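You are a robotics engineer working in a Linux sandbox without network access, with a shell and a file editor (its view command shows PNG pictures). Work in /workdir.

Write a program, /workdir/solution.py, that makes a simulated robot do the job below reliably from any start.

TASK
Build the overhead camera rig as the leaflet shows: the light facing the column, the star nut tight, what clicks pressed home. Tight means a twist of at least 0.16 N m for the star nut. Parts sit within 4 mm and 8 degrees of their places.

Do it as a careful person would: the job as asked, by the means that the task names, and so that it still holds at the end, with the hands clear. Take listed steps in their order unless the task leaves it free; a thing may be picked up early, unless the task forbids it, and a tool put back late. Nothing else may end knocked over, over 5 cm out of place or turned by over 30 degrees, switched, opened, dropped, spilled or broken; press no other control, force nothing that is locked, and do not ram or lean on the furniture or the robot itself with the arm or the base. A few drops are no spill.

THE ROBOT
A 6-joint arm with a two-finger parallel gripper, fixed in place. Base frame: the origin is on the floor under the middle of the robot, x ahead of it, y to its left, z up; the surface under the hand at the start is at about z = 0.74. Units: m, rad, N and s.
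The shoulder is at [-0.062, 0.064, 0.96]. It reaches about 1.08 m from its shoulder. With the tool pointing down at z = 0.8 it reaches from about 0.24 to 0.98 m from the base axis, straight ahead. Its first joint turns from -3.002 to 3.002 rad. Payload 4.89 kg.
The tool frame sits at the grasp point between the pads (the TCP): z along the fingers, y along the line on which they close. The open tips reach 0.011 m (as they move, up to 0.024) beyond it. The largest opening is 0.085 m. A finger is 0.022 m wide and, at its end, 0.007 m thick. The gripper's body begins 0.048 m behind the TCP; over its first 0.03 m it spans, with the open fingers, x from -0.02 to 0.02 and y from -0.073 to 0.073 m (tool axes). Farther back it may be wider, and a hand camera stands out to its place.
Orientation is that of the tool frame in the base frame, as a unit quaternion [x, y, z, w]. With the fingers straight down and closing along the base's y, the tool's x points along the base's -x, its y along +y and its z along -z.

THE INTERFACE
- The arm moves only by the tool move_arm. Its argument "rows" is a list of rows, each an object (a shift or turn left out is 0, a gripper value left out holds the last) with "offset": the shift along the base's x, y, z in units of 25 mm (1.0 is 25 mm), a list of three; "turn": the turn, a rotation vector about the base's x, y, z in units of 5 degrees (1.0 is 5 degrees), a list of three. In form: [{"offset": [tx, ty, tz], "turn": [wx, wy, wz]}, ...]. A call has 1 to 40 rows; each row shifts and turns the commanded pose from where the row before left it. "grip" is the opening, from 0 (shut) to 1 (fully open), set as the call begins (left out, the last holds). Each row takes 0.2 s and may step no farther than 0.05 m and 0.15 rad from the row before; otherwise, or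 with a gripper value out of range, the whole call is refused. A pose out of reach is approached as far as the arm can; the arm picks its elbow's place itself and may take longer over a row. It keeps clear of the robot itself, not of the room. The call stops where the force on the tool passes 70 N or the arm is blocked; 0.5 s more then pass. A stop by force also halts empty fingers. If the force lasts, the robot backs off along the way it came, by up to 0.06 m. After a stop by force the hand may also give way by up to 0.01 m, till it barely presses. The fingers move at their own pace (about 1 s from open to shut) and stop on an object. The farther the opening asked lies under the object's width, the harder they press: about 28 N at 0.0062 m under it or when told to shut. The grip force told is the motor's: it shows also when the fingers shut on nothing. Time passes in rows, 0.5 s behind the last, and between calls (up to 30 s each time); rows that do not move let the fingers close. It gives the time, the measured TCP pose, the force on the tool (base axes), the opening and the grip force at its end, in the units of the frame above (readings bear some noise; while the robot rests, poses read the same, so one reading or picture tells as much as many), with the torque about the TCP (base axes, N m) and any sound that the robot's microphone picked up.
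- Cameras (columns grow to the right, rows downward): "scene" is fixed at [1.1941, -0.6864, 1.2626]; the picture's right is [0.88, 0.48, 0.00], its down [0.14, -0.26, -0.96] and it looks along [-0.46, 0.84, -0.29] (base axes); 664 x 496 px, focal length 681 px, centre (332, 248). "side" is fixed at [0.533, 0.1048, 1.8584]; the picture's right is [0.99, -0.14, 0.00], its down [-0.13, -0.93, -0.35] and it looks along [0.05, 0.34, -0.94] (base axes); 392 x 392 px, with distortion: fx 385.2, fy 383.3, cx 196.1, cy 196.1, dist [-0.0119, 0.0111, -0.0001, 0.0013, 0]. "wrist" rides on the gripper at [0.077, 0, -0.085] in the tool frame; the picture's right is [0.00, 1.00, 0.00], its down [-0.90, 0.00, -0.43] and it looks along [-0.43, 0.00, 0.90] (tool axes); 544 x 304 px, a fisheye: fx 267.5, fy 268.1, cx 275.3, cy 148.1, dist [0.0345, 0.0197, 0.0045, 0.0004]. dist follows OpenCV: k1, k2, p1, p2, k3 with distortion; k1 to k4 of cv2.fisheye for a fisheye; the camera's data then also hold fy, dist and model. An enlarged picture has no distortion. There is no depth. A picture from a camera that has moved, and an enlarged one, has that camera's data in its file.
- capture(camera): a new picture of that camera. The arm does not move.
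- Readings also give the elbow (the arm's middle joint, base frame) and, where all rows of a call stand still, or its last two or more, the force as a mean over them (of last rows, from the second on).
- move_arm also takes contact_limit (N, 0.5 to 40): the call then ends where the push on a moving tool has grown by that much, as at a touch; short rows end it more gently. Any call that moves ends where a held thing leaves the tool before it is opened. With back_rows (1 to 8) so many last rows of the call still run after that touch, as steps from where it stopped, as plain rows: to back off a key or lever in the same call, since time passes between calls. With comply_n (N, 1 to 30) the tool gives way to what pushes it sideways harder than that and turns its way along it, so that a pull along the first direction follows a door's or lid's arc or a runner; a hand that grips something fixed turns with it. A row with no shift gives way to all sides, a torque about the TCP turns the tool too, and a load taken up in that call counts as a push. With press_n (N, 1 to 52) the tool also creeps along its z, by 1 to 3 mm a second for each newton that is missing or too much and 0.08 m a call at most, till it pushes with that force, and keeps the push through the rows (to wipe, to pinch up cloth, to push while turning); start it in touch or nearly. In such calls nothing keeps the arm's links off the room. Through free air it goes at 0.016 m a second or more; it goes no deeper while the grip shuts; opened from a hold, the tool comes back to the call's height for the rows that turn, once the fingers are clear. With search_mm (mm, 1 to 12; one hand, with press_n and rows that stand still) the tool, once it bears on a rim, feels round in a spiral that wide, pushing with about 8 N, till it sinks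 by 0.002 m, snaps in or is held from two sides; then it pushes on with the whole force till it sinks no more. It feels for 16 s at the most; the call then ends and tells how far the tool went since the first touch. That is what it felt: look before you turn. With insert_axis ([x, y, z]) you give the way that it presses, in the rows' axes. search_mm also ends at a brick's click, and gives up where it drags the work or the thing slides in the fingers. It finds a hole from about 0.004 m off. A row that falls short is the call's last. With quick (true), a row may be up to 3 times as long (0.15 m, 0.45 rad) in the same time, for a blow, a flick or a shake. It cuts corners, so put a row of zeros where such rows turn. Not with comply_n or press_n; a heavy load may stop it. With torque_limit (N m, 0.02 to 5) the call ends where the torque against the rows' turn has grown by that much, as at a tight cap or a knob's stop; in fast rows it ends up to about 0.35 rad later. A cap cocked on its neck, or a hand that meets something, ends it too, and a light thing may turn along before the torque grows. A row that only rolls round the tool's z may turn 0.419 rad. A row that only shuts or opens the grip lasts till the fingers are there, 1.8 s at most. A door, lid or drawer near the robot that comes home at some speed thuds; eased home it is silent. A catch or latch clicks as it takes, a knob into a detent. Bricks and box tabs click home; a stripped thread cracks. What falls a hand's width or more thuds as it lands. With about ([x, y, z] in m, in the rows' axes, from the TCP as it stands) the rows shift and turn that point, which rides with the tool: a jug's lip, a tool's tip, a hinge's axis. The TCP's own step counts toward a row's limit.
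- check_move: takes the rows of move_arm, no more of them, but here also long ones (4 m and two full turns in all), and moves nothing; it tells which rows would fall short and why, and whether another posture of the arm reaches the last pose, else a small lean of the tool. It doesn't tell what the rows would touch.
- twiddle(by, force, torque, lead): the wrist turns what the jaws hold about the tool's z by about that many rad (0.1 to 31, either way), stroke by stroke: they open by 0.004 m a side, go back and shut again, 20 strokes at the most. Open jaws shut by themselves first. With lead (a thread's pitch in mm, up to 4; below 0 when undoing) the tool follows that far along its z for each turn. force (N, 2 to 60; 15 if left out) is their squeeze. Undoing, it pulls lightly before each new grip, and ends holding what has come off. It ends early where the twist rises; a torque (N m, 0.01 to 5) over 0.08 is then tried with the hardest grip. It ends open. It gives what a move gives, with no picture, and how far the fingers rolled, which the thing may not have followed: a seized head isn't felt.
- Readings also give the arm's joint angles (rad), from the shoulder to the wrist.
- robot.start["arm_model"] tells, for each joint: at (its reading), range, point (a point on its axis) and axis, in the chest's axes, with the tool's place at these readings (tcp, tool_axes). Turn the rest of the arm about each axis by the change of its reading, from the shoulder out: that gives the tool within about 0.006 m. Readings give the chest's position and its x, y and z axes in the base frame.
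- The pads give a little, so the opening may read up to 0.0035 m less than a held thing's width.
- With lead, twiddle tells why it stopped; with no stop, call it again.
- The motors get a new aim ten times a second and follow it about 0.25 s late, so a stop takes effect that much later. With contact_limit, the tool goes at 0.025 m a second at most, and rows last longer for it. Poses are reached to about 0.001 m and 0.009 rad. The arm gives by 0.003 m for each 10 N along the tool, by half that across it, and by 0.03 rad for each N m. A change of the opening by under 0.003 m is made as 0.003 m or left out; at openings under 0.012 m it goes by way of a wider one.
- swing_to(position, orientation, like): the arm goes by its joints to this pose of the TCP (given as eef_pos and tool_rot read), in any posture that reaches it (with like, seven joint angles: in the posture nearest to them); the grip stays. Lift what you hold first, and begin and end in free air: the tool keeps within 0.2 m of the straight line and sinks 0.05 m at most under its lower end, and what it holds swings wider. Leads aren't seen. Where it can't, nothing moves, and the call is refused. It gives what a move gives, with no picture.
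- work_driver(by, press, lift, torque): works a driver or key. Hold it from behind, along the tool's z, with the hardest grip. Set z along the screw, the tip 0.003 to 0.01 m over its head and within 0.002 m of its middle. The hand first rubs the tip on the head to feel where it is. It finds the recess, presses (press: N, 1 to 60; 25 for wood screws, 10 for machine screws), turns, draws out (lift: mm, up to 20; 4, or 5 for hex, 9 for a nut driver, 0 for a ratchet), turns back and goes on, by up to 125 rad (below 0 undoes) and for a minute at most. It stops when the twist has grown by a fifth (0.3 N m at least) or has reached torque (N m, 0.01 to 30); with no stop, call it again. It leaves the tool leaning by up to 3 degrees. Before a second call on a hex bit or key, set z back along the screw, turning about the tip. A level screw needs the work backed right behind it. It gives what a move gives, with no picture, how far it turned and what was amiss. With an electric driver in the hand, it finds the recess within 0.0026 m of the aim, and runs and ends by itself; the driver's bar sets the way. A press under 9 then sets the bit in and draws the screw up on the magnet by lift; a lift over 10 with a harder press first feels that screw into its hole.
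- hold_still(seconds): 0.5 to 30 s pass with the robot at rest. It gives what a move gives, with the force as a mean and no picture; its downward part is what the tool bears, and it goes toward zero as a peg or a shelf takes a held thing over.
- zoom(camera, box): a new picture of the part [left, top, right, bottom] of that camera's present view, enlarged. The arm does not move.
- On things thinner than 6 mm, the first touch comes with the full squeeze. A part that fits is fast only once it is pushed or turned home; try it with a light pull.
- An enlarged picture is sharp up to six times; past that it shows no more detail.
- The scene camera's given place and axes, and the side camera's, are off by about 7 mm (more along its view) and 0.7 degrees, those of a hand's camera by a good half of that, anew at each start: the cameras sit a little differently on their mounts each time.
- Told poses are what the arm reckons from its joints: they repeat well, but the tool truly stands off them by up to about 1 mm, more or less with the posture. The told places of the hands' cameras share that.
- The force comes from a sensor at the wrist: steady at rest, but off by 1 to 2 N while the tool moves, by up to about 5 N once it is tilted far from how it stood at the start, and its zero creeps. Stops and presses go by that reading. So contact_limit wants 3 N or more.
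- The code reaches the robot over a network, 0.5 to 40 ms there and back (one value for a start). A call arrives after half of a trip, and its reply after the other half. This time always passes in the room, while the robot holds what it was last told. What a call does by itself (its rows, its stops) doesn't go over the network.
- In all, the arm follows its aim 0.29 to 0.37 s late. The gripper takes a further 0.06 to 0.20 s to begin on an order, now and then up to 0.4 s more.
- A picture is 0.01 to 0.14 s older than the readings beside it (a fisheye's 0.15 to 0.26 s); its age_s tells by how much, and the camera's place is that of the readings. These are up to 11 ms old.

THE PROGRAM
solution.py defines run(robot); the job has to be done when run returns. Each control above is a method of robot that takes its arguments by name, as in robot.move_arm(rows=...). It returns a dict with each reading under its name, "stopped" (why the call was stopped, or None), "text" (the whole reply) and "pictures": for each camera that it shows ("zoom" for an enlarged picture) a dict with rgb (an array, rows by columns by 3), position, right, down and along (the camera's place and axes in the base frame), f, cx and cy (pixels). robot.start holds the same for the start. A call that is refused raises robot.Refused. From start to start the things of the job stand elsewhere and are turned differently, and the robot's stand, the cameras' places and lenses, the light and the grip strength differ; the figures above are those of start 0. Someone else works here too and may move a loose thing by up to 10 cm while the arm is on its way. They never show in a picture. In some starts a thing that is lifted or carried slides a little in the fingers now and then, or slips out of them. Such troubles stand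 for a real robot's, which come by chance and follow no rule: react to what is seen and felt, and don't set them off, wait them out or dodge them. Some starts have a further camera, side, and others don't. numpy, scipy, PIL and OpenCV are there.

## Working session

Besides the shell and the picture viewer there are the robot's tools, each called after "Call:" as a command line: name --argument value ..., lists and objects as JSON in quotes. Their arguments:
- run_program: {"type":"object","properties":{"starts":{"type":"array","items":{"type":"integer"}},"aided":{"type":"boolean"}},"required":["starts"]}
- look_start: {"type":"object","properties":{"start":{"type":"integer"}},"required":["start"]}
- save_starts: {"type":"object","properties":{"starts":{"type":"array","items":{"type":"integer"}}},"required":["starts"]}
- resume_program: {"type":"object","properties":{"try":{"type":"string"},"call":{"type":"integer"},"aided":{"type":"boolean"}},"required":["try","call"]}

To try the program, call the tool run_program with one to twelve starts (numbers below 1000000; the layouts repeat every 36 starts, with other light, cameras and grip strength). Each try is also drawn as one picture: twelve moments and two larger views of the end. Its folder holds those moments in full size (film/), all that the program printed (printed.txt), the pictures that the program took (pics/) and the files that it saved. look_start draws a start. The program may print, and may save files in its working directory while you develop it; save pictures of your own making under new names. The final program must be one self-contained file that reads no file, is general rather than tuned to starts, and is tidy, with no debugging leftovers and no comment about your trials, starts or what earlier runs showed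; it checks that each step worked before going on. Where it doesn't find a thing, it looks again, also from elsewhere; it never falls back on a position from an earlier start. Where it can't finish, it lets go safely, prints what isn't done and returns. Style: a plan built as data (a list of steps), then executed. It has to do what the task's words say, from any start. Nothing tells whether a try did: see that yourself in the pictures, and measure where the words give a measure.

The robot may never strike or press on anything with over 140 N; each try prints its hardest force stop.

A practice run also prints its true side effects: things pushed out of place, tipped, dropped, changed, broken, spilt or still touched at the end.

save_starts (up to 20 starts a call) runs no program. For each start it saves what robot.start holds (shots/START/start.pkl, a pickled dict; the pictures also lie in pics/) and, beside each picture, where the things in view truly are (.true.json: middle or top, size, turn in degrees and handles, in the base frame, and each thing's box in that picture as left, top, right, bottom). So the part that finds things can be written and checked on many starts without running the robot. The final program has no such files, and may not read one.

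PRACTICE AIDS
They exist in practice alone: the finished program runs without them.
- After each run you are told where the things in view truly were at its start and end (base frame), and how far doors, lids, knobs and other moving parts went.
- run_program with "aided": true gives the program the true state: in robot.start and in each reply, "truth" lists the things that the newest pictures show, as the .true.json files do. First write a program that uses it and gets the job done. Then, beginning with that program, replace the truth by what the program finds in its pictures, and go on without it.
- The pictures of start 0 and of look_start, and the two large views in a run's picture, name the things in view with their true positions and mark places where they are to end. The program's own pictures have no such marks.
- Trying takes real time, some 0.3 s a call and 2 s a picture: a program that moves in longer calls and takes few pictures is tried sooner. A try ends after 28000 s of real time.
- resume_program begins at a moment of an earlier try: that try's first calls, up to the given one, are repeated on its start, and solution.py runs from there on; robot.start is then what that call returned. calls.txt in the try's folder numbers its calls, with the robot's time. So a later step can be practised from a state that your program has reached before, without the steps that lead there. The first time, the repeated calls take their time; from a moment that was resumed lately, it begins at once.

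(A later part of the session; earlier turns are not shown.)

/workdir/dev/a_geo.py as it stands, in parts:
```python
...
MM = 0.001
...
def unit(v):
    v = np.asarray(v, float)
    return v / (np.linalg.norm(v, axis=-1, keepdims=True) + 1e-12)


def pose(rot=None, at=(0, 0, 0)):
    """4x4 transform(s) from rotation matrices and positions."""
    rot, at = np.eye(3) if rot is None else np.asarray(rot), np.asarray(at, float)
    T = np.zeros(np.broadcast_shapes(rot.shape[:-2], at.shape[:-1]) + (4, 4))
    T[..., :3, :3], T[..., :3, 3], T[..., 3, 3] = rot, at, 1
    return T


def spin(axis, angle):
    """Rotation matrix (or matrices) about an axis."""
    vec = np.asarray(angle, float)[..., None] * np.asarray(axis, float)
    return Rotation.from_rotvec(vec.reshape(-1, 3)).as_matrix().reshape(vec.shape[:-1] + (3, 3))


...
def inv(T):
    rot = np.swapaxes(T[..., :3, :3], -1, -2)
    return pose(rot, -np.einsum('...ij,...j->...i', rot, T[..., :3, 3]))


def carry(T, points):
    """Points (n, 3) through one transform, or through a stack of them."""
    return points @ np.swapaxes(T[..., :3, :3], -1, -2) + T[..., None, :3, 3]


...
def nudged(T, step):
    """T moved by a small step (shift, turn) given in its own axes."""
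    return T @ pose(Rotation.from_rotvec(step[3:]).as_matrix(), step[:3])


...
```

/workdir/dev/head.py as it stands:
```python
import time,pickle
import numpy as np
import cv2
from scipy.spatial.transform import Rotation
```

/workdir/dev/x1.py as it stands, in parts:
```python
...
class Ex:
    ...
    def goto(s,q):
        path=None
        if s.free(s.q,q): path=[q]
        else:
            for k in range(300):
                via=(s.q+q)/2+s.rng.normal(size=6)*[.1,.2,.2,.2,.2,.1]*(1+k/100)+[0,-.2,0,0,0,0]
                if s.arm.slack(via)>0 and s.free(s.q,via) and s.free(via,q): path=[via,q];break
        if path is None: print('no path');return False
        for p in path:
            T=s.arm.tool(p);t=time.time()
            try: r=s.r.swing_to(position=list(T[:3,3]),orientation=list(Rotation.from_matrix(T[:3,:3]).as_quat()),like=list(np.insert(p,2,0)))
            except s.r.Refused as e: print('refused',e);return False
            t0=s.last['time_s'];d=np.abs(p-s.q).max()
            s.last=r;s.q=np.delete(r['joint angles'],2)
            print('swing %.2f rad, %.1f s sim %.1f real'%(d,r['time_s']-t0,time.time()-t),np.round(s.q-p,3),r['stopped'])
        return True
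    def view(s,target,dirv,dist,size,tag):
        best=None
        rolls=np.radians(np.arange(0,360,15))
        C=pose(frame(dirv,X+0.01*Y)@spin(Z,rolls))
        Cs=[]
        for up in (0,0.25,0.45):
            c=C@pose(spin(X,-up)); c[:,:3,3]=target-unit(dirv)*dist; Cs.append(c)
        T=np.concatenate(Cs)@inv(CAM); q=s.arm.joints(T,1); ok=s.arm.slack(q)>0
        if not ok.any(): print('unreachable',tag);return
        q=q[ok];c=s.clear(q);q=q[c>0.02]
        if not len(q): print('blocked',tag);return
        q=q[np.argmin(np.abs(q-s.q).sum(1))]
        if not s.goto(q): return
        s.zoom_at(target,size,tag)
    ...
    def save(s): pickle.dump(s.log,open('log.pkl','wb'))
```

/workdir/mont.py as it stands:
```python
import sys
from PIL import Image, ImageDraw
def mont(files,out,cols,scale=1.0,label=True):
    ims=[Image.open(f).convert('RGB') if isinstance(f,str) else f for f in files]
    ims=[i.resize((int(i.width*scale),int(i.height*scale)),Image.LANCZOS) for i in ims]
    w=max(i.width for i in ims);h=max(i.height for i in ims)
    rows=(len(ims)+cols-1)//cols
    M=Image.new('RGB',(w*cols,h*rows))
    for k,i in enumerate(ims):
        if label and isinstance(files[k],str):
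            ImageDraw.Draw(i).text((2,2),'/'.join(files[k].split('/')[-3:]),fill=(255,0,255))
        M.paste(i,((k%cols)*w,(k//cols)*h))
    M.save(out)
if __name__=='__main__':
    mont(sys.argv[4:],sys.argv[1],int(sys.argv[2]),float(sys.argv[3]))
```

View /tmp/m.png

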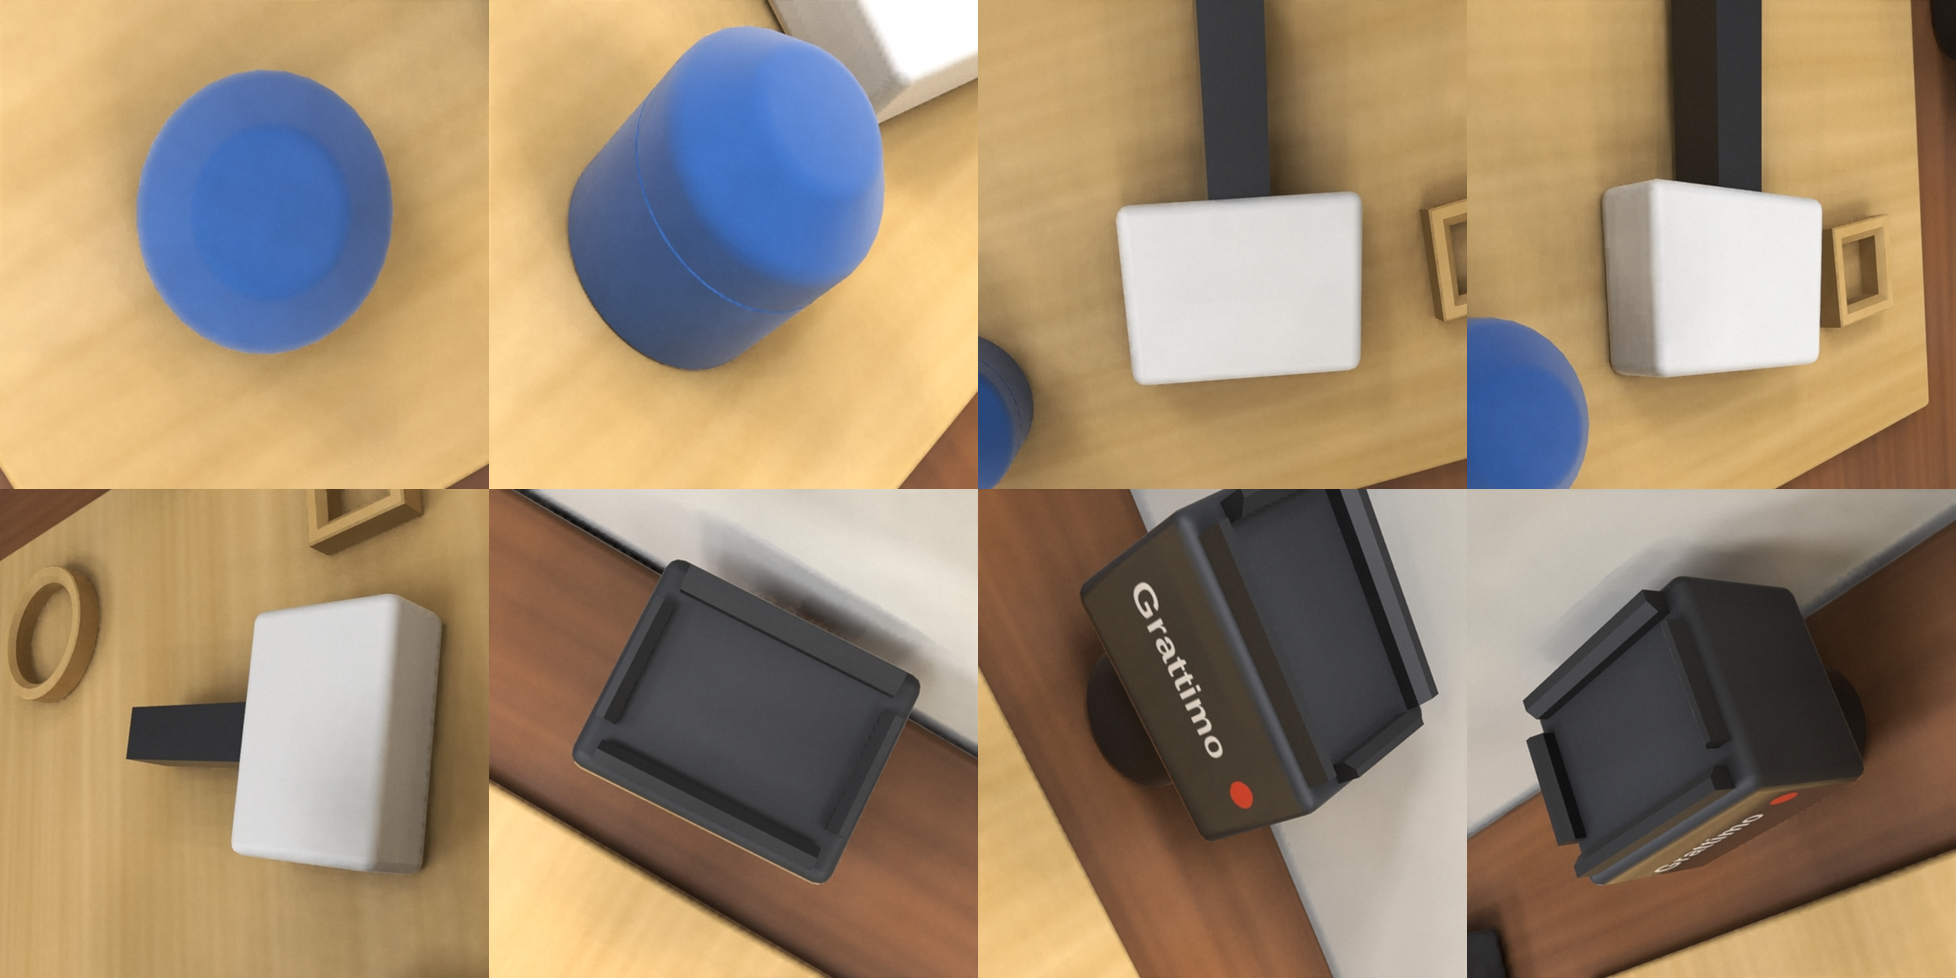

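```bash
cd /workdir; cat > dev/c_shape.py <<'E'
# ---------------------------------------------------------------- shapes

class Solids:
    """Boxes and upright cylinders, each with its own pose, for distances and lines of sight."""

    def __init__(self, poses=(), halves=(), rounds=()):
        self.poses, self.halves = np.reshape(poses, (-1, 4, 4)), np.reshape(halves, (-1, 3))
        self.rounds = np.asarray(rounds, bool)

    @staticmethod
    def box(low, high):
        low, high = np.asarray(low, float), np.asarray(high, float)
        return Solids(pose(None, (low + high) / 2), (high - low) / 2, [False])

    def __add__(self, other):
        return Solids(*(np.concatenate([getattr(self, k), getattr(other, k)]) for k in ('poses', 'halves', 'rounds')))

    def at(self, T):
        return Solids(T @ self.poses, self.halves, self.rounds)

    def grown(self, margin):
        return Solids(self.poses, self.halves + margin, self.rounds)

    def distance(self, points, reach=0.1):
        """Signed distance of points (..., 3) to the nearest solid, capped at reach."""
        flat = points.reshape(-1, 3)
        nearest = np.full(len(flat), reach)
        low, high = flat.min(axis=0) - reach, flat.max(axis=0) + reach
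        for T, half, is_round in zip(self.poses, self.halves, self.rounds):
            span = np.abs(T[:3, :3]) @ half
            if (T[:3, 3] - span > high).any() or (T[:3, 3] + span < low).any():
                continue
            x, y, z = np.abs(T[:3, :3].T @ flat.T - (T[:3, 3] @ T[:3, :3])[:, None])
            a, c = (np.hypot(x, y) if is_round else x) - half[0], z - half[2]
            b = np.full_like(a, -1) if is_round else y - half[1]
            outside = np.sqrt(np.maximum(a, 0) ** 2 + np.maximum(b, 0) ** 2 + np.maximum(c, 0) ** 2)
            np.minimum(nearest, outside + np.minimum(np.maximum(np.maximum(a, b), c), 0), out=nearest)
        return nearest.reshape(points.shape[:-1])

    def hide(self, points, eye):
        """Which points (n, 3) are hidden from the eye."""
        if not len(self.poses) or not len(points):
            return np.zeros(len(points), bool)
        back = inv(self.poses)
        start = carry(back, points)
        ray = carry(back, eye[None]) - start
        ray[np.abs(ray) < 1e-9] = 1e-9
        a, b = (-self.halves[:, None] - start) / ray, (self.halves[:, None] - start) / ray
        enter, leave = np.minimum(a, b).max(axis=-1), np.maximum(a, b).min(axis=-1)
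        if self.rounds.any():
            s, r = start[self.rounds, :, :2], ray[self.rounds, :, :2]
            rr = (r * r).sum(axis=-1)
            middle = -(s * r).sum(axis=-1) / rr
            square = middle ** 2 - ((s * s).sum(axis=-1) - self.halves[self.rounds, :1] ** 2) / rr
            chord = np.where(square > 0, np.sqrt(np.abs(square)), -1)
            enter[self.rounds] = np.maximum(enter[self.rounds], middle - chord)
            leave[self.rounds] = np.minimum(leave[self.rounds], middle + chord)
        return (np.maximum(enter, 0) < np.minimum(leave, 1)).any(axis=0)


def oblong(length, width, radius=0):
    """Outline of a rectangle, as a function of how far it is drawn in."""
    corners = np.array([(1, 1), (-1, 1), (-1, -1), (1, -1)])
    if not radius:
        return lambda inset: corners * (np.array([length, width]) / 2 - inset)
    a = np.radians(np.arange(4)[:, None] * 90 + np.linspace(0, 90, 5)).ravel()
    centres = np.repeat(corners * (np.array([length, width]) / 2 - radius), 5, axis=0)
    return lambda inset: centres + max(radius - inset, 0.01) * np.c_[np.cos(a), np.sin(a)]


def disc(diameter, lobe=0):
    """Outline of a circle or, with lobes, of a six-pointed star knob."""
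    a = np.linspace(0, 2 * np.pi, 72 if lobe else 40, endpoint=False)
    return lambda inset: (diameter / 2 - inset + lobe * (np.cos(6 * a) - 1))[:, None] * np.c_[np.cos(a), np.sin(a)]


def straight(bottom, top, bevel_bottom=0, bevel_top=0):
    """Profile [(inset, z)] of a straight piece with bevelled ends."""
    return ([(bevel_bottom, bottom)] if bevel_bottom else []) + [(0, bottom + abs(bevel_bottom))] \
        + [(0, top - abs(bevel_top))] + ([(bevel_top, top)] if bevel_top else [])


def rounded(bottom, top, radius):
    """Profile of a piece with rounded ends."""
    arc = [(radius * (1 - np.sin(a)), radius * (1 - np.cos(a))) for a in np.linspace(0, np.pi / 2, 5)]
    return [(i, bottom + z) for i, z in arc] + [(i, top - z) for i, z in arc[::-1]]


class Piece:
    """An outline drawn along a profile (in mm): a solid of one colour or, without a colour, a hole."""

    def __init__(self, outline, profile, colour=None, at=(0, 0)):
        self.colour = colour
        rings = MM * np.array([np.c_[outline(inset) + at, np.full(len(outline(0)), z)] for inset, z in profile])
        onward = np.roll(rings, -1, axis=1)
        faces = unit(np.cross((onward - rings)[:-1] + (onward - rings)[1:], rings[1:] - rings[:-1])) * (1 if colour else -1)
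        capped = np.concatenate([np.broadcast_to(-Z, faces[:1].shape), faces, np.broadcast_to(Z, faces[:1].shape)])
        self.edges = np.concatenate([np.stack([rings, onward, capped[:-1], capped[1:]], axis=2).reshape(-1, 4, 3),
                                     np.stack([rings[:-1], rings[1:], np.roll(faces, 1, axis=1), faces], axis=2).reshape(-1, 4, 3)])
        self.rings, self.onward, self.faces = rings, onward, faces
        low, high = rings.min(axis=(0, 1)), rings.max(axis=(0, 1))
        widest = np.linalg.norm(outline(0), axis=1) * MM
        is_round = len(widest) > 20
        half = np.r_[[widest.max()] * 2, (high - low)[2] / 2] if is_round else (high - low) / 2
        self.solid = Solids(pose(None, (low + high) / 2), half, [is_round])
        self.core = self.solid.grown(-0.3 * MM - (widest.max() - widest.min() if is_round else 0))

E
cat > dev/fitdims.py <<'E'
import sys;sys.path[:0]=['.','dev']
import numpy as np,pickle,cv2
from scipy.spatial.transform import Rotation
from scipy.optimize import least_squares
np.set_printoptions(precision=2,suppress=True,linewidth=200)
for f in('a_geo','b_arm','c_shape'):exec(open(f'dev/{f}.py').read())
from mont import mont
from PIL import Image
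class V:
    def __init__(s,pic):
        s.rgb=pic['rgb'];s.f=pic['f'];s.c=np.array([pic['cx'],pic['cy']])-0.5
        R=Rotation.from_matrix(np.array([pic['right'],pic['down'],pic['along']]).T).as_matrix()
        s.told=pose(R,pic['position']);s.T=s.told
        s.img=cv2.GaussianBlur(np.log(s.rgb.astype('f4')+25),(0,0),0.8)
    def proj(s,P,T=None):
        p=carry(inv(s.T if T is None else T),P);return p[...,:2]/p[...,2:]*s.f+s.c
def sample_plan(pieces,sp=0.0015):
    E=np.concatenate([p.edges for p in pieces]);L=np.linalg.norm(E[:,1]-E[:,0],axis=1)
    cum=np.r_[0,np.cumsum(L)];pos=np.arange(sp/2,cum[-1],sp);i=np.searchsorted(cum,pos)-1
    return i,(pos-cum[i])/L[i]
def samples(pieces,plan):
    E=np.concatenate([p.edges for p in pieces])[plan[0]]
    return E[:,0]+(E[:,1]-E[:,0])*plan[1][:,None],unit(E[:,1]-E[:,0]),E[:,2],E[:,3]
def visible(pieces,S,eye):
    P,t,n1,n2=S;v=eye-P;a=(v*n1).sum(1)>0;b=(v*n2).sum(1)>0
    crease=(n1*n2).sum(1)<0.87
    k=np.flatnonzero((a!=b)|(a&crease))
    core=sum([p.core for p in pieces if p.colour],Solids())
    k=k[~core.hide(P[k]+unit(n1[k]+n2[k])*0.0012,eye)]
    return k,(a!=b)[k]
def match(v,Pw,tw,sig):
    uv=v.proj(Pw);d=unit(v.proj(Pw+tw*1e-4)-uv);n=d[:,::-1]*[1,-1]
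    z=carry(inv(v.T),Pw)[:,2];ppm=v.f/z;s=np.maximum(sig*ppm,0.7)
    L=int(3*s.mean())+3;o=np.arange(-L,L+1)
    line=0
    for w in(-2,0,2):
        g=(uv[:,None]+o[None,:,None]*n[:,None]+w*d[:,None]).astype('f4');line=line+cv2.remap(v.img,g[...,0],g[...,1],cv2.INTER_LINEAR,borderMode=cv2.BORDER_REPLICATE)/3
    G=np.linalg.norm(line[:,2:]-line[:,:-2],axis=-1)/2
    m=G[:,1:-1];pk=(m>G[:,:-2])&(m>=G[:,2:]);off=o[2:-2]+np.clip(0.5*(G[:,:-2]-G[:,2:])/(G[:,:-2]-2*m+G[:,2:]-1e-9),-1,1)
    w=pk*(m**2/(m**2+0.04**2))*np.exp(-0.5*(off/s[:,None])**2);j=w.argmax(1);r=np.arange(len(j))
    ins=(uv>5).all(1)&(uv<np.array(v.rgb.shape[1::-1])-6).all(1)
    return uv+off[r,j][:,None]*n,n,w[r,j]*ins,ppm
def fit(objs,delta,sigs,fit_delta=True,fit_dims=True,perview=0.0):
    """objs: list of dict(make,dims,T,views)"""
    for o in objs:
        for v in o['views']: v.own=getattr(v,'own',np.zeros(3))
    for sig in sigs:
        M=[]
        for o in objs:
            pc=o['make'](**o['dims']);o['plan']=sample_plan(pc);S=samples(pc,o['plan']);m=[]
            for v in o['views']:
                v.T=nudged(v.told,delta+np.r_[v.own,0,0,0]);k,sil=visible(pc,S,(inv(o['T'])@v.T)[:3,3])
                uv,n,w,ppm=match(v,carry(o['T'],S[0][k]),S[1][k]@o['T'][:3,:3].T,sig);g=w>0.05
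                m.append((v,k[g],uv[g],n[g],np.sqrt(w[g])/ppm[g]/MM*np.where(sil[g],1,0.7)))
            M.append(m)
        x0=[delta];
        for o in objs: x0+=[np.zeros(6),np.array(list(o['dims'].values()),float)*MM]+[v.own for v in o['views']]
        x0=np.concatenate(x0)
        def un(x):
            i=6;out=[]
            for o in objs:
                nd=len(o['dims']);nv=len(o['views']);out.append((nudged(o['T'],x[i:i+6]),dict(zip(o['dims'],x[i+6:i+6+nd]/MM)),x[i+6+nd:i+6+nd+3*nv].reshape(-1,3)));i+=6+nd+3*nv
            return out
        cache={}
        def res(x):
            r=[(x[:6]-x0[:6])*(1 if fit_delta else 1e6),(x-x0)*30]
            for oi,(o,m,(T,dims,own)) in enumerate(zip(objs,M,un(x))):
                key=(oi,tuple(dims.values()))
                if key not in cache: cache[key]=samples(o['make'](**dims),o['plan'])[0]
                P=cache[key]
                r.append((np.array(list(dims.values()))-list(o['dims'].values()))*(0.3 if fit_dims else 1e3));r.append(own.ravel()/MM*(1/perview if perview else 1e3))
                for (v,k,uv,n,w),ow in zip(m,own): r.append(((v.proj(carry(T,P[k]),nudged(v.told,x[:6]+np.r_[ow,0,0,0]))-uv)*n).sum(1)*w)
            return np.concatenate(r)
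        r0=res(x0);J=np.array([(res(x0+1e-6*e)-r0)/1e-6 for e in np.eye(len(x0))]).T
        x=x0-np.linalg.solve(J.T@J,J.T@r0);delta=x[:6]
        for o,(T,dims,own) in zip(objs,un(x)):
            o['T']=T;o['dims']=dims
            for v,ow in zip(o['views'],own): v.own=ow
    print('rms',r0.std(),'delta',delta[:3]/MM,np.degrees(delta[3:]))
    for o in objs: print(o['name'],o['T'][:3,3]/MM,Rotation.from_matrix(o['T'][:3,:3]).as_euler('ZYX',degrees=True),{k:round(float(v),2) for k,v in o['dims'].items()},'own',np.abs([v.own for v in o['views']]).max(0)/MM)
    return delta
def draw(o,idx=None,k=1):
    pc=o['make'](**o['dims']);S=samples(pc,sample_plan(pc,0.0012));ims=[]
    for i,v in enumerate(o['views']):
        if idx is not None and i not in idx: continue
        kk,sil=visible(pc,S,(inv(o['T'])@v.T)[:3,3]);im=(255*(v.rgb/255.)**0.75).astype('u1')
        for p,s in zip(v.proj(carry(o['T'],S[0][kk])),sil): cv2.circle(im,(int(round(p[0])),int(round(p[1]))),1,(0,255,0) if s else (0,255,255),-1)
        ims.append(Image.fromarray(im))
    return ims
L=pickle.load(open('runs/006_start4/log.pkl','rb'))
TR={t['name']:t for l in L for t in l['truth']}
def obj(name,make,dims,off,tilt_axis=Y,logs=L):
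    t=TR[name];T=pose(spin(Z,np.radians(t['yaw']))@spin(tilt_axis,np.radians(t['tilt'])),t['centre'])@pose(None,-np.array(off)*MM)
    return dict(name=name,make=make,dims=dims,T=T,views=[V(l['pic']) for l in logs if l['tag']==name])
def stand(x1,s1,h1,c1,x2,y2,s2,h2,c2,rx,rl,rw,b):
    return [Piece(oblong(260,180,1.5),rounded(0,20,1.5),'s'),Piece(oblong(s1,s1),straight(20,44,0,0.5),'k',(x1,0)),Piece(oblong(h1,h1),[(0,44-c1),(-c1,44)],None,(x1,0)),
      Piece(oblong(s2,s2),straight(20,b,0,0.5),'k',(x2,y2)),Piece(oblong(h2,h2),[(0,b-c2),(-c2,b)],None,(x2,y2)),Piece(oblong(rl+1.2,rw+1.2),[(0,20),(0,20.1)],'w',(rx,0)),Piece(oblong(rl-1.2,rw-1.2),[(0,20),(0,20.1)],'w',(rx,0))]
def boom(hub,hh,hole,bw,bh,x0,p1,d1,p2,d2,h2,rx,rd,rh,rc,ly,ll,lh):
    return [Piece(oblong(hub,hub),straight(0,hh),'r'),Piece(oblong(hole,hole),straight(hh-1,hh)[1:]*1+[(0,hh+.01)]),Piece(oblong(-x0-hub/2,bw),straight(0,bh),'r',((x0-hub/2)/2,0)),Piece(oblong(rx-30-hub/2,bw),straight(0,bh),'r',((rx-30+hub/2)/2,0)),
     Piece(disc(d1),straight(bh,54,0,1.2),'m',(p1,0)),Piece(disc(d2),straight(bh,h2,0,1.2),'m',(p2,0)),Piece(disc(rd),straight(0,bh),'r',(rx,0)),Piece(disc(rh),[(0,bh-rc),(-rc,bh)],None,(rx,0)),
     Piece(oblong(ll,4),straight(bh,lh),'r',(rx,ly)),Piece(oblong(ll,4),straight(bh,lh),'r',(rx,-ly))]
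def black(w,h,p,c): return [Piece(oblong(w,w),straight(0,h,0,0.5),'k'),Piece(oblong(p,p),straight(h,116,0,c),'m')]
def silver(w,h,p,c,h2,d): return [Piece(oblong(w,w),straight(0,h,0,0.5),'k'),Piece(oblong(p,p),straight(h,h2,0,c),'m'),Piece(disc(d),straight(h2,100,0,1),'m')]
def weight(d,c,h,hc): return [Piece(disc(d),straight(0,28,c,c),'m'),Piece(disc(h),[(0,28-hc),(-hc,28)])]
def nut(d,lobe,z0,c): return [Piece(disc(d,lobe),straight(z0,20,c,c),'k'),Piece(disc(18),straight(0,z0),'k'),Piece(disc(6.5,0.3),[(0,19.5),(-.5,20)])]
def mic(d,h,d2,c,zl,hd,hc): return [Piece(disc(d),straight(0,h,0.6,0.6),'m'),Piece(disc(d2),straight(h,60,0,c),'k'),Piece(disc(hd),[(-hc,0),(0,hc)])]
def battery(l,w,h,c): return [Piece(oblong(l,w),straight(0,h,0,c),'y')]
def screen(d,h,i,top): return [Piece(disc(d),[(0,0),(0,h),(i,top)],'b')]
def light(t,w,z0,s,r): return [Piece(oblong(t,w,r),rounded(z0,85,r),'w'),Piece(oblong(s,s),straight(0,z0),'k')]
def camera(l,w,z0,z1,r,d,ry,rx,rl,rw): return [Piece(oblong(l,w,r),rounded(z0,z1,r),'k'),Piece(disc(d),straight(0,z0),'k')]+[Piece(oblong(rl,3),straight(z1,62),'k',(0,s*ry)) for s in(1,-1)]+[Piece(oblong(3,rw),straight(z1,62),'k',(s*rx,0)) for s in(1,-1)]
O={}
O['stand']=obj('slate stand',stand,dict(x1=-95,s1=38,h1=23,c1=2.5,x2=100,y2=58,s2=29,h2=13,c2=2.5,rx=20,rl=100,rw=70,b=38),[0,0,22])
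O['boom']=obj('red boom',boom,dict(hub=30,hh=20,hole=15,bw=22,bh=14,x0=-82,p1=-68,d1=8,p2=55,d2=7,h2=28,rx=124,rd=66,rh=32,rc=2,ly=25,ll=24,lh=22),[37.5,0,27])
O['black']=obj('black column',black,dict(w=22,h=100,p=15,c=1.5),[0,0,58])
O['silver']=obj('silver column',silver,dict(w=22,h=66,p=15,c=1.5,h2=84,d=6),[0,0,50])
O['weight']=obj('counterweight',weight,dict(d=46,c=1,h=10,hc=2),[0,0,14])
O['nut']=obj('star nut',nut,dict(d=33,lobe=1.2,z0=7,c=1.2),[0,0,10])
O['mic']=obj('microphone',mic,dict(d=22,h=42,d2=15,c=2,zl=15,hd=8,hc=2),[0,0,30],X)
O['battery']=obj('battery pack',battery,dict(l=42,w=30,h=22,c=1),[0,0,11])
O['screen']=obj('foam windscreen',screen,dict(d=36,h=31,i=8,top=41),[0,0,20.5])
O['light']=obj('video light',light,dict(t=20,w=56,z0=45,s=14,r=2.5),[0,0,42.5])
O['camera']=obj('small camera',camera,dict(l=54,w=44,z0=20,z1=58,r=3,d=30,ry=17,rx=23,rl=46,rw=28),[0,0,31.5])
if __name__=='__main__':
    d=fit([O['weight'],O['screen'],O['nut']],np.zeros(6),[0.006,0.005,0.004,0.003,0.002,0.002,0.001,0.001],fit_dims=False)
    ims=[]
    for o in O.values():
        for v in o['views']: v.T=nudged(v.told,d)
        ims+=draw(o,[0,1] if o['name'] in('slate stand','red boom') else [1])
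    ims+=draw(O['boom'],[4,8])+draw(O['stand'],[8])
    mont(ims,'/tmp/m.png',4,0.8)
E
python3 dev/fitdims.py
```

```text
rms 0.339627629205933 delta [-2.94  6.57  1.03] [1.77 0.44 0.3 ]
counterweight [362.01 674.6  747.93] [142.21  -0.2   -0.87] {'d': 46.0, 'c': 1.0, 'h': 10.0, 'hc': 2.0} own [0. 0. 0.]
foam windscreen [797.39  49.61 747.38] [17.78 -0.78  1.43] {'d': 36.0, 'h': 31.0, 'i': 8.0, 'top': 41.0} own [0. 0. 0.]
star nut [426.2  563.3  747.26] [-177.21    0.67   -1.41] {'d': 33.0, 'lobe': 1.2, 'z0': 7.0, 'c': 1.2} own [0. 0. 0.]
```

View /tmp/m.png

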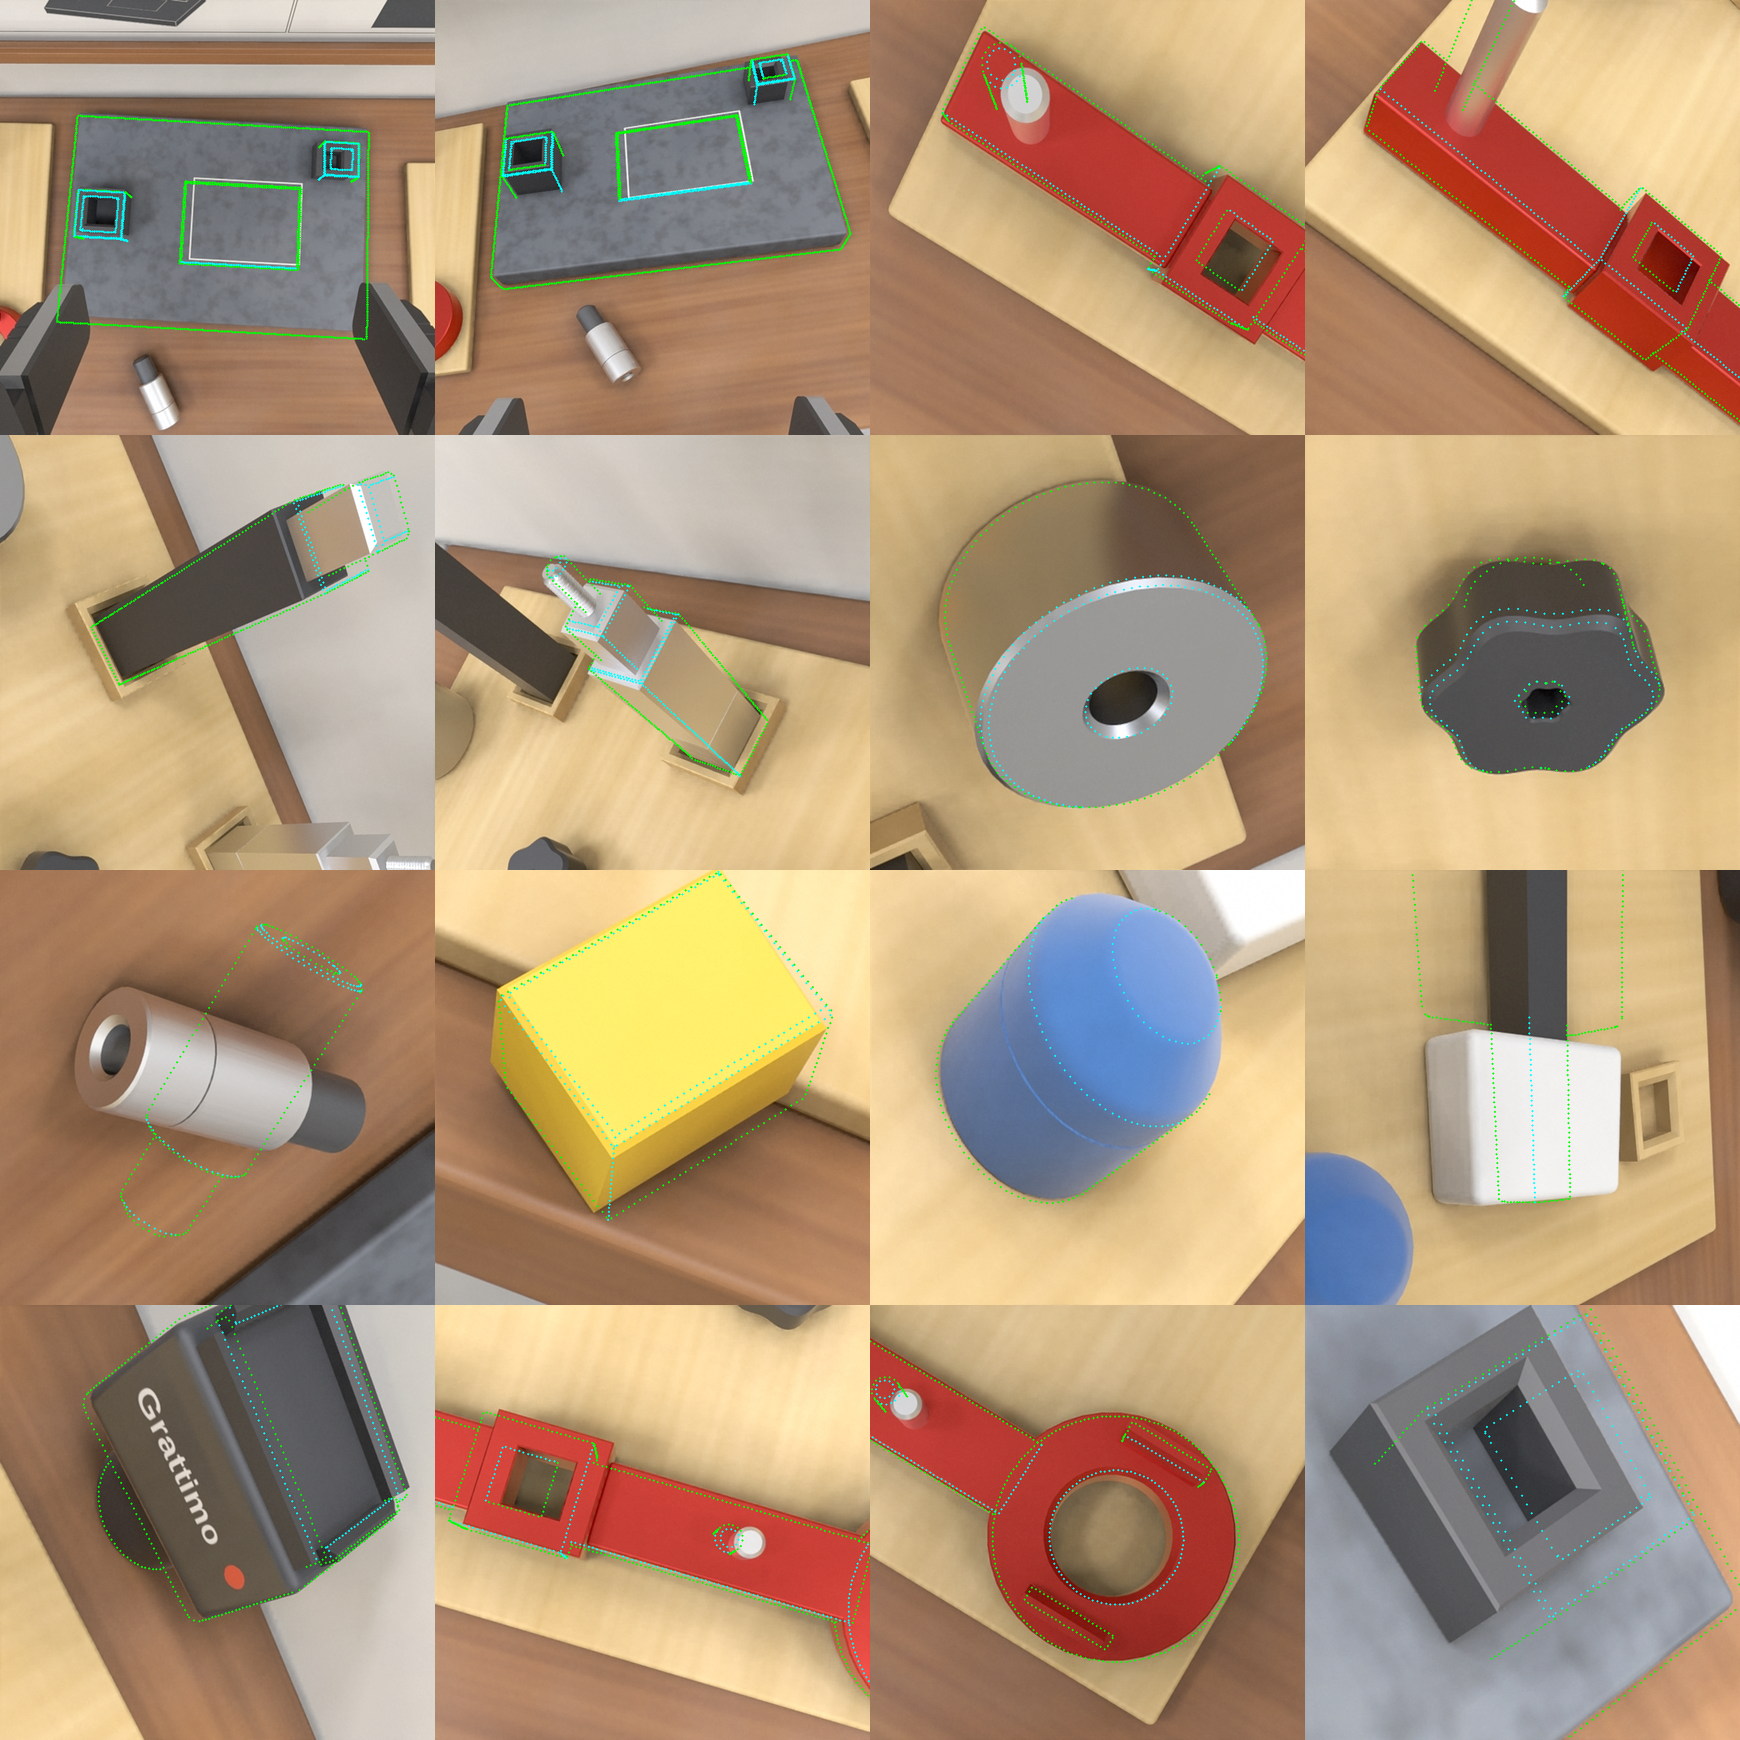

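```bash
cd /workdir; sed -i 's/        if not s.goto(q): return$/        if not s.goto(q): return\n        s.last=s.r.hold_still(seconds=0.5);s.q=np.delete(s.last["joint angles"],2)/; s/;t=time.time()$/;t=time.time()/; s/^            print(.swing.*$//' dev/x1.py
cat dev/head.py dev/a_geo.py dev/b_arm.py dev/x1.py > solution.py; cat >> solution.py <<'E'
def run(robot):
    print('t0',time.time())
    t={t['name']:t for t in robot.start['truth']}
    first=t['slate stand']['centre'][0]>0.6
    x=Ex(robot,[0.699,0.467] if first else [0.664,0.573],-45)
    S=x.S[:3,:3]
    def around(c,size,tag,dist=0.2,dirs=((0,5),(0,60),(60,50),(-60,50))):
        for az,el in dirs:
            d=S@spin(Z,np.radians(az))@np.array([0,np.sin(np.radians(el)),-np.cos(np.radians(el))])
            x.view(np.array(c),d,dist,size,tag)
    st=pose(spin(Z,np.radians(t['slate stand']['yaw'])),t['slate stand']['centre'])
    bm=pose(spin(Z,np.radians(t['red boom']['yaw'])),t['red boom']['centre'])
    around(st[:3,3],0.32,'slate stand',0.33,dirs=((0,5),(0,45),(70,45),(-70,45)))
    around(carry(st,np.array([[0.025,0,0]]))[0],0.13,'slate stand',0.2,dirs=((0,5),(0,45),(70,40),(-70,40)))
    if first:
        for c in ([-0.095,0,0.012],[0.1,0.06,0.005]): around(carry(st,np.array([c]))[0],0.06,'slate stand',dirs=((0,15),(0,50),(60,45),(-60,45)))
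        for n,sz in (('black column',0.15),('silver column',0.14),('counterweight',0.07),('star nut',0.06)):
            around(t[n]['centre'],sz,n,0.24 if 'col' in n else 0.2,((0,5),(0,60),(60,50),(-60,50),(20,70)))
        for xx in (-0.08,0,0.08): around(carry(bm,np.array([[xx,0,-0.01]]))[0],0.11,'red boom',dirs=((0,5),(0,60),(70,50),(-70,50)))
        for n,sz in (('microphone',0.08),('battery pack',0.07),('foam windscreen',0.07),('video light',0.13),('small camera',0.1)):
            around(t[n]['centre'],sz,n)
    else:
        around(t['video light']['centre'],0.12,'video light',dirs=((0,55),(60,55),(-60,55),(-85,55),(85,50)))
        around(t['small camera']['centre'],0.1,'small camera',dirs=((0,5),(0,45),(60,50),(-60,50),(-100,40)))
        around(t['red boom']['centre'],0.25,'x',0.3,dirs=((0,5),))
        for px in (-0.14,0,0.14):
          for pz in (0.38,0.30,0.22):
            x.view(carry(x.S,np.array([[px,0,pz]]))[0],S@np.array([0,1,-0.35]),0.22,0.16,'leaflet')
    x.save()
    print('t1',time.time())
E
```

```text
(no output)
```

Call:
run_program --starts '[4,18]' --aided true

```text
start 4: the program ran to its end; ended at 266 s after 224 calls; force stops 0; side effects: none; picture: runs/007_start4/film.png
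truly, at the start (base frame, m): slate stand middle [0.635, 0.394, 0.762], turned -48.0 degrees; red boom middle [0.359, 0.518, 0.775], turned -46.0 degrees; counterweight middle [0.364, 0.674, 0.762], turned 142.0 degrees; small camera middle [0.905, 0.255, 0.771], turned 138.0 degrees; black column middle [0.441, 0.664, 0.806], turned -46.0 degrees; silver column middle [0.51, 0.592, 0.798], turned -46.0 degrees; star nut middle [0.427, 0.563, 0.758], turned -177.0 degrees; battery pack middle [0.656, 0.091, 0.756], turned -173.0 degrees; microphone middle [0.493, 0.328, 0.751], turned 71.0 degrees; foam windscreen middle [0.798, 0.048, 0.768], turned 19.0 degrees; video light middle [0.833, 0.128, 0.758], turned 125.0 degrees; column board middle [0.417, 0.573, 0.748], turned -46.0 degrees; leaflet middle [0.699, 0.467, 1.05], turned -45.0 degrees
truly, at the end (base frame, m): slate stand middle [0.635, 0.394, 0.762], turned -48.0 degrees; red boom middle [0.359, 0.518, 0.775], turned -46.0 degrees; counterweight middle [0.364, 0.674, 0.762], turned 142.0 degrees; small camera middle [0.905, 0.255, 0.771], turned 138.0 degrees; black column middle [0.441, 0.664, 0.806], turned -46.0 degrees; silver column middle [0.51, 0.592, 0.798], turned -46.0 degrees; star nut middle [0.427, 0.563, 0.758], turned -177.0 degrees; battery pack middle [0.656, 0.091, 0.756], turned -173.0 degrees; microphone middle [0.493, 0.328, 0.751], turned 71.0 degrees; foam windscreen middle [0.798, 0.048, 0.768], turned 19.0 degrees; video light middle [0.833, 0.128, 0.758], turned 125.0 degrees; camera board middle [0.796, 0.14, 0.748], turned -45.0 degrees; chilli oil bottle middle [1.004, -0.174, 0.806], turned -45.0 degrees; leaflet middle [0.699, 0.467, 1.05], turned -45.0 degrees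; lemon oil bottle middle [0.944, -0.234, 0.806], turned -45.0 degrees
t0 1798216550.786293
blocked silver column
refused it found no way there; nothing moved
blocked small camera
t1 1798216814.4087155

start 18: the program ran to its end; ended at 85 s after 82 calls; force stops 0; side effects: none; picture: runs/007_start18/film.png
truly, at the start (base frame, m): slate stand middle [0.566, 0.517, 0.762], turned 25.0 degrees; red boom middle [0.272, 0.656, 0.775], turned -42.0 degrees; counterweight middle [0.382, 0.888, 0.759], turned -159.0 degrees; small camera middle [0.896, 0.142, 0.762], turned 37.0 degrees; black column middle [0.39, 0.801, 0.806], turned -45.0 degrees; silver column middle [0.46, 0.73, 0.798], turned -45.0 degrees; star nut middle [0.367, 0.73, 0.758], turned -30.0 degrees; battery pack middle [0.748, 0.404, 0.759], turned -175.0 degrees; microphone middle [0.922, 0.306, 0.759], turned 54.0 degrees; foam windscreen middle [0.925, 0.208, 0.76], turned 39.0 degrees; video light middle [0.82, 0.371, 0.79], turned 27.0 degrees; column board middle [0.368, 0.709, 0.748], turned -45.0 degrees; gas cartridge middle [-0.078, 0.795, 0.774], turned -45.0 degrees; cartridge rest middle [-0.075, 0.798, 0.748], turned -45.0 degrees
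truly, at the end (base frame, m): slate stand middle [0.566, 0.517, 0.762], turned 25.0 degrees; red boom middle [0.272, 0.656, 0.775], turned -42.0 degrees; counterweight middle [0.382, 0.888, 0.759], turned -159.0 degrees; small camera middle [0.896, 0.142, 0.762], turned 37.0 degrees; black column middle [0.39, 0.801, 0.806], turned -45.0 degrees; silver column middle [0.46, 0.73, 0.798], turned -45.0 degrees; star nut middle [0.367, 0.73, 0.758], turned -30.0 degrees; battery pack middle [0.748, 0.404, 0.759], turned -175.0 degrees; microphone middle [0.922, 0.306, 0.759], turned 54.0 degrees; foam windscreen middle [0.925, 0.208, 0.76], turned 39.0 degrees; video light middle [0.82, 0.371, 0.79], turned 27.0 degrees; camera board middle [0.784, 0.298, 0.748], turned -50.0 degrees; leaflet middle [0.699, 0.609, 1.05], turned -45.0 degrees
t0 1798216554.5819879
blocked video light
blocked small camera
t1 1798216646.2718997
```

```bash
cd /workdir; ls runs; d=$(ls -d runs/*start18 | tail -1);  python3 -c "
import pickle
L=pickle.load(open('$d/log.pkl','rb'))
print([(i,l['tag']) for i,l in enumerate(L)])
from PIL import Image
from mont import mont
mont([Image.fromarray(l['pic']['rgb']) for l in L if l['tag'] in ('video light','small camera')],'/tmp/m0.png',5,0.6)
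mont([Image.fromarray(l['pic']['rgb']) for l in L if l['tag'] in ('leaflet',)],'/tmp/m1.png',3,1)
"
```

```text
002_start0
003_start6
004_start0
005_start4
006_start4
007_start18
007_start4
[(0, 'slate stand'), (1, 'slate stand'), (2, 'slate stand'), (3, 'slate stand'), (4, 'slate stand'), (5, 'slate stand'), (6, 'slate stand'), (7, 'slate stand'), (8, 'video light'), (9, 'video light'), (10, 'video light'), (11, 'video light'), (12, 'small camera'), (13, 'small camera'), (14, 'small camera'), (15, 'small camera'), (16, 'x'), (17, 'leaflet'), (18, 'leaflet'), (19, 'leaflet'), (20, 'leaflet'), (21, 'leaflet'), (22, 'leaflet'), (23, 'leaflet'), (24, 'leaflet'), (25, 'leaflet')]
```

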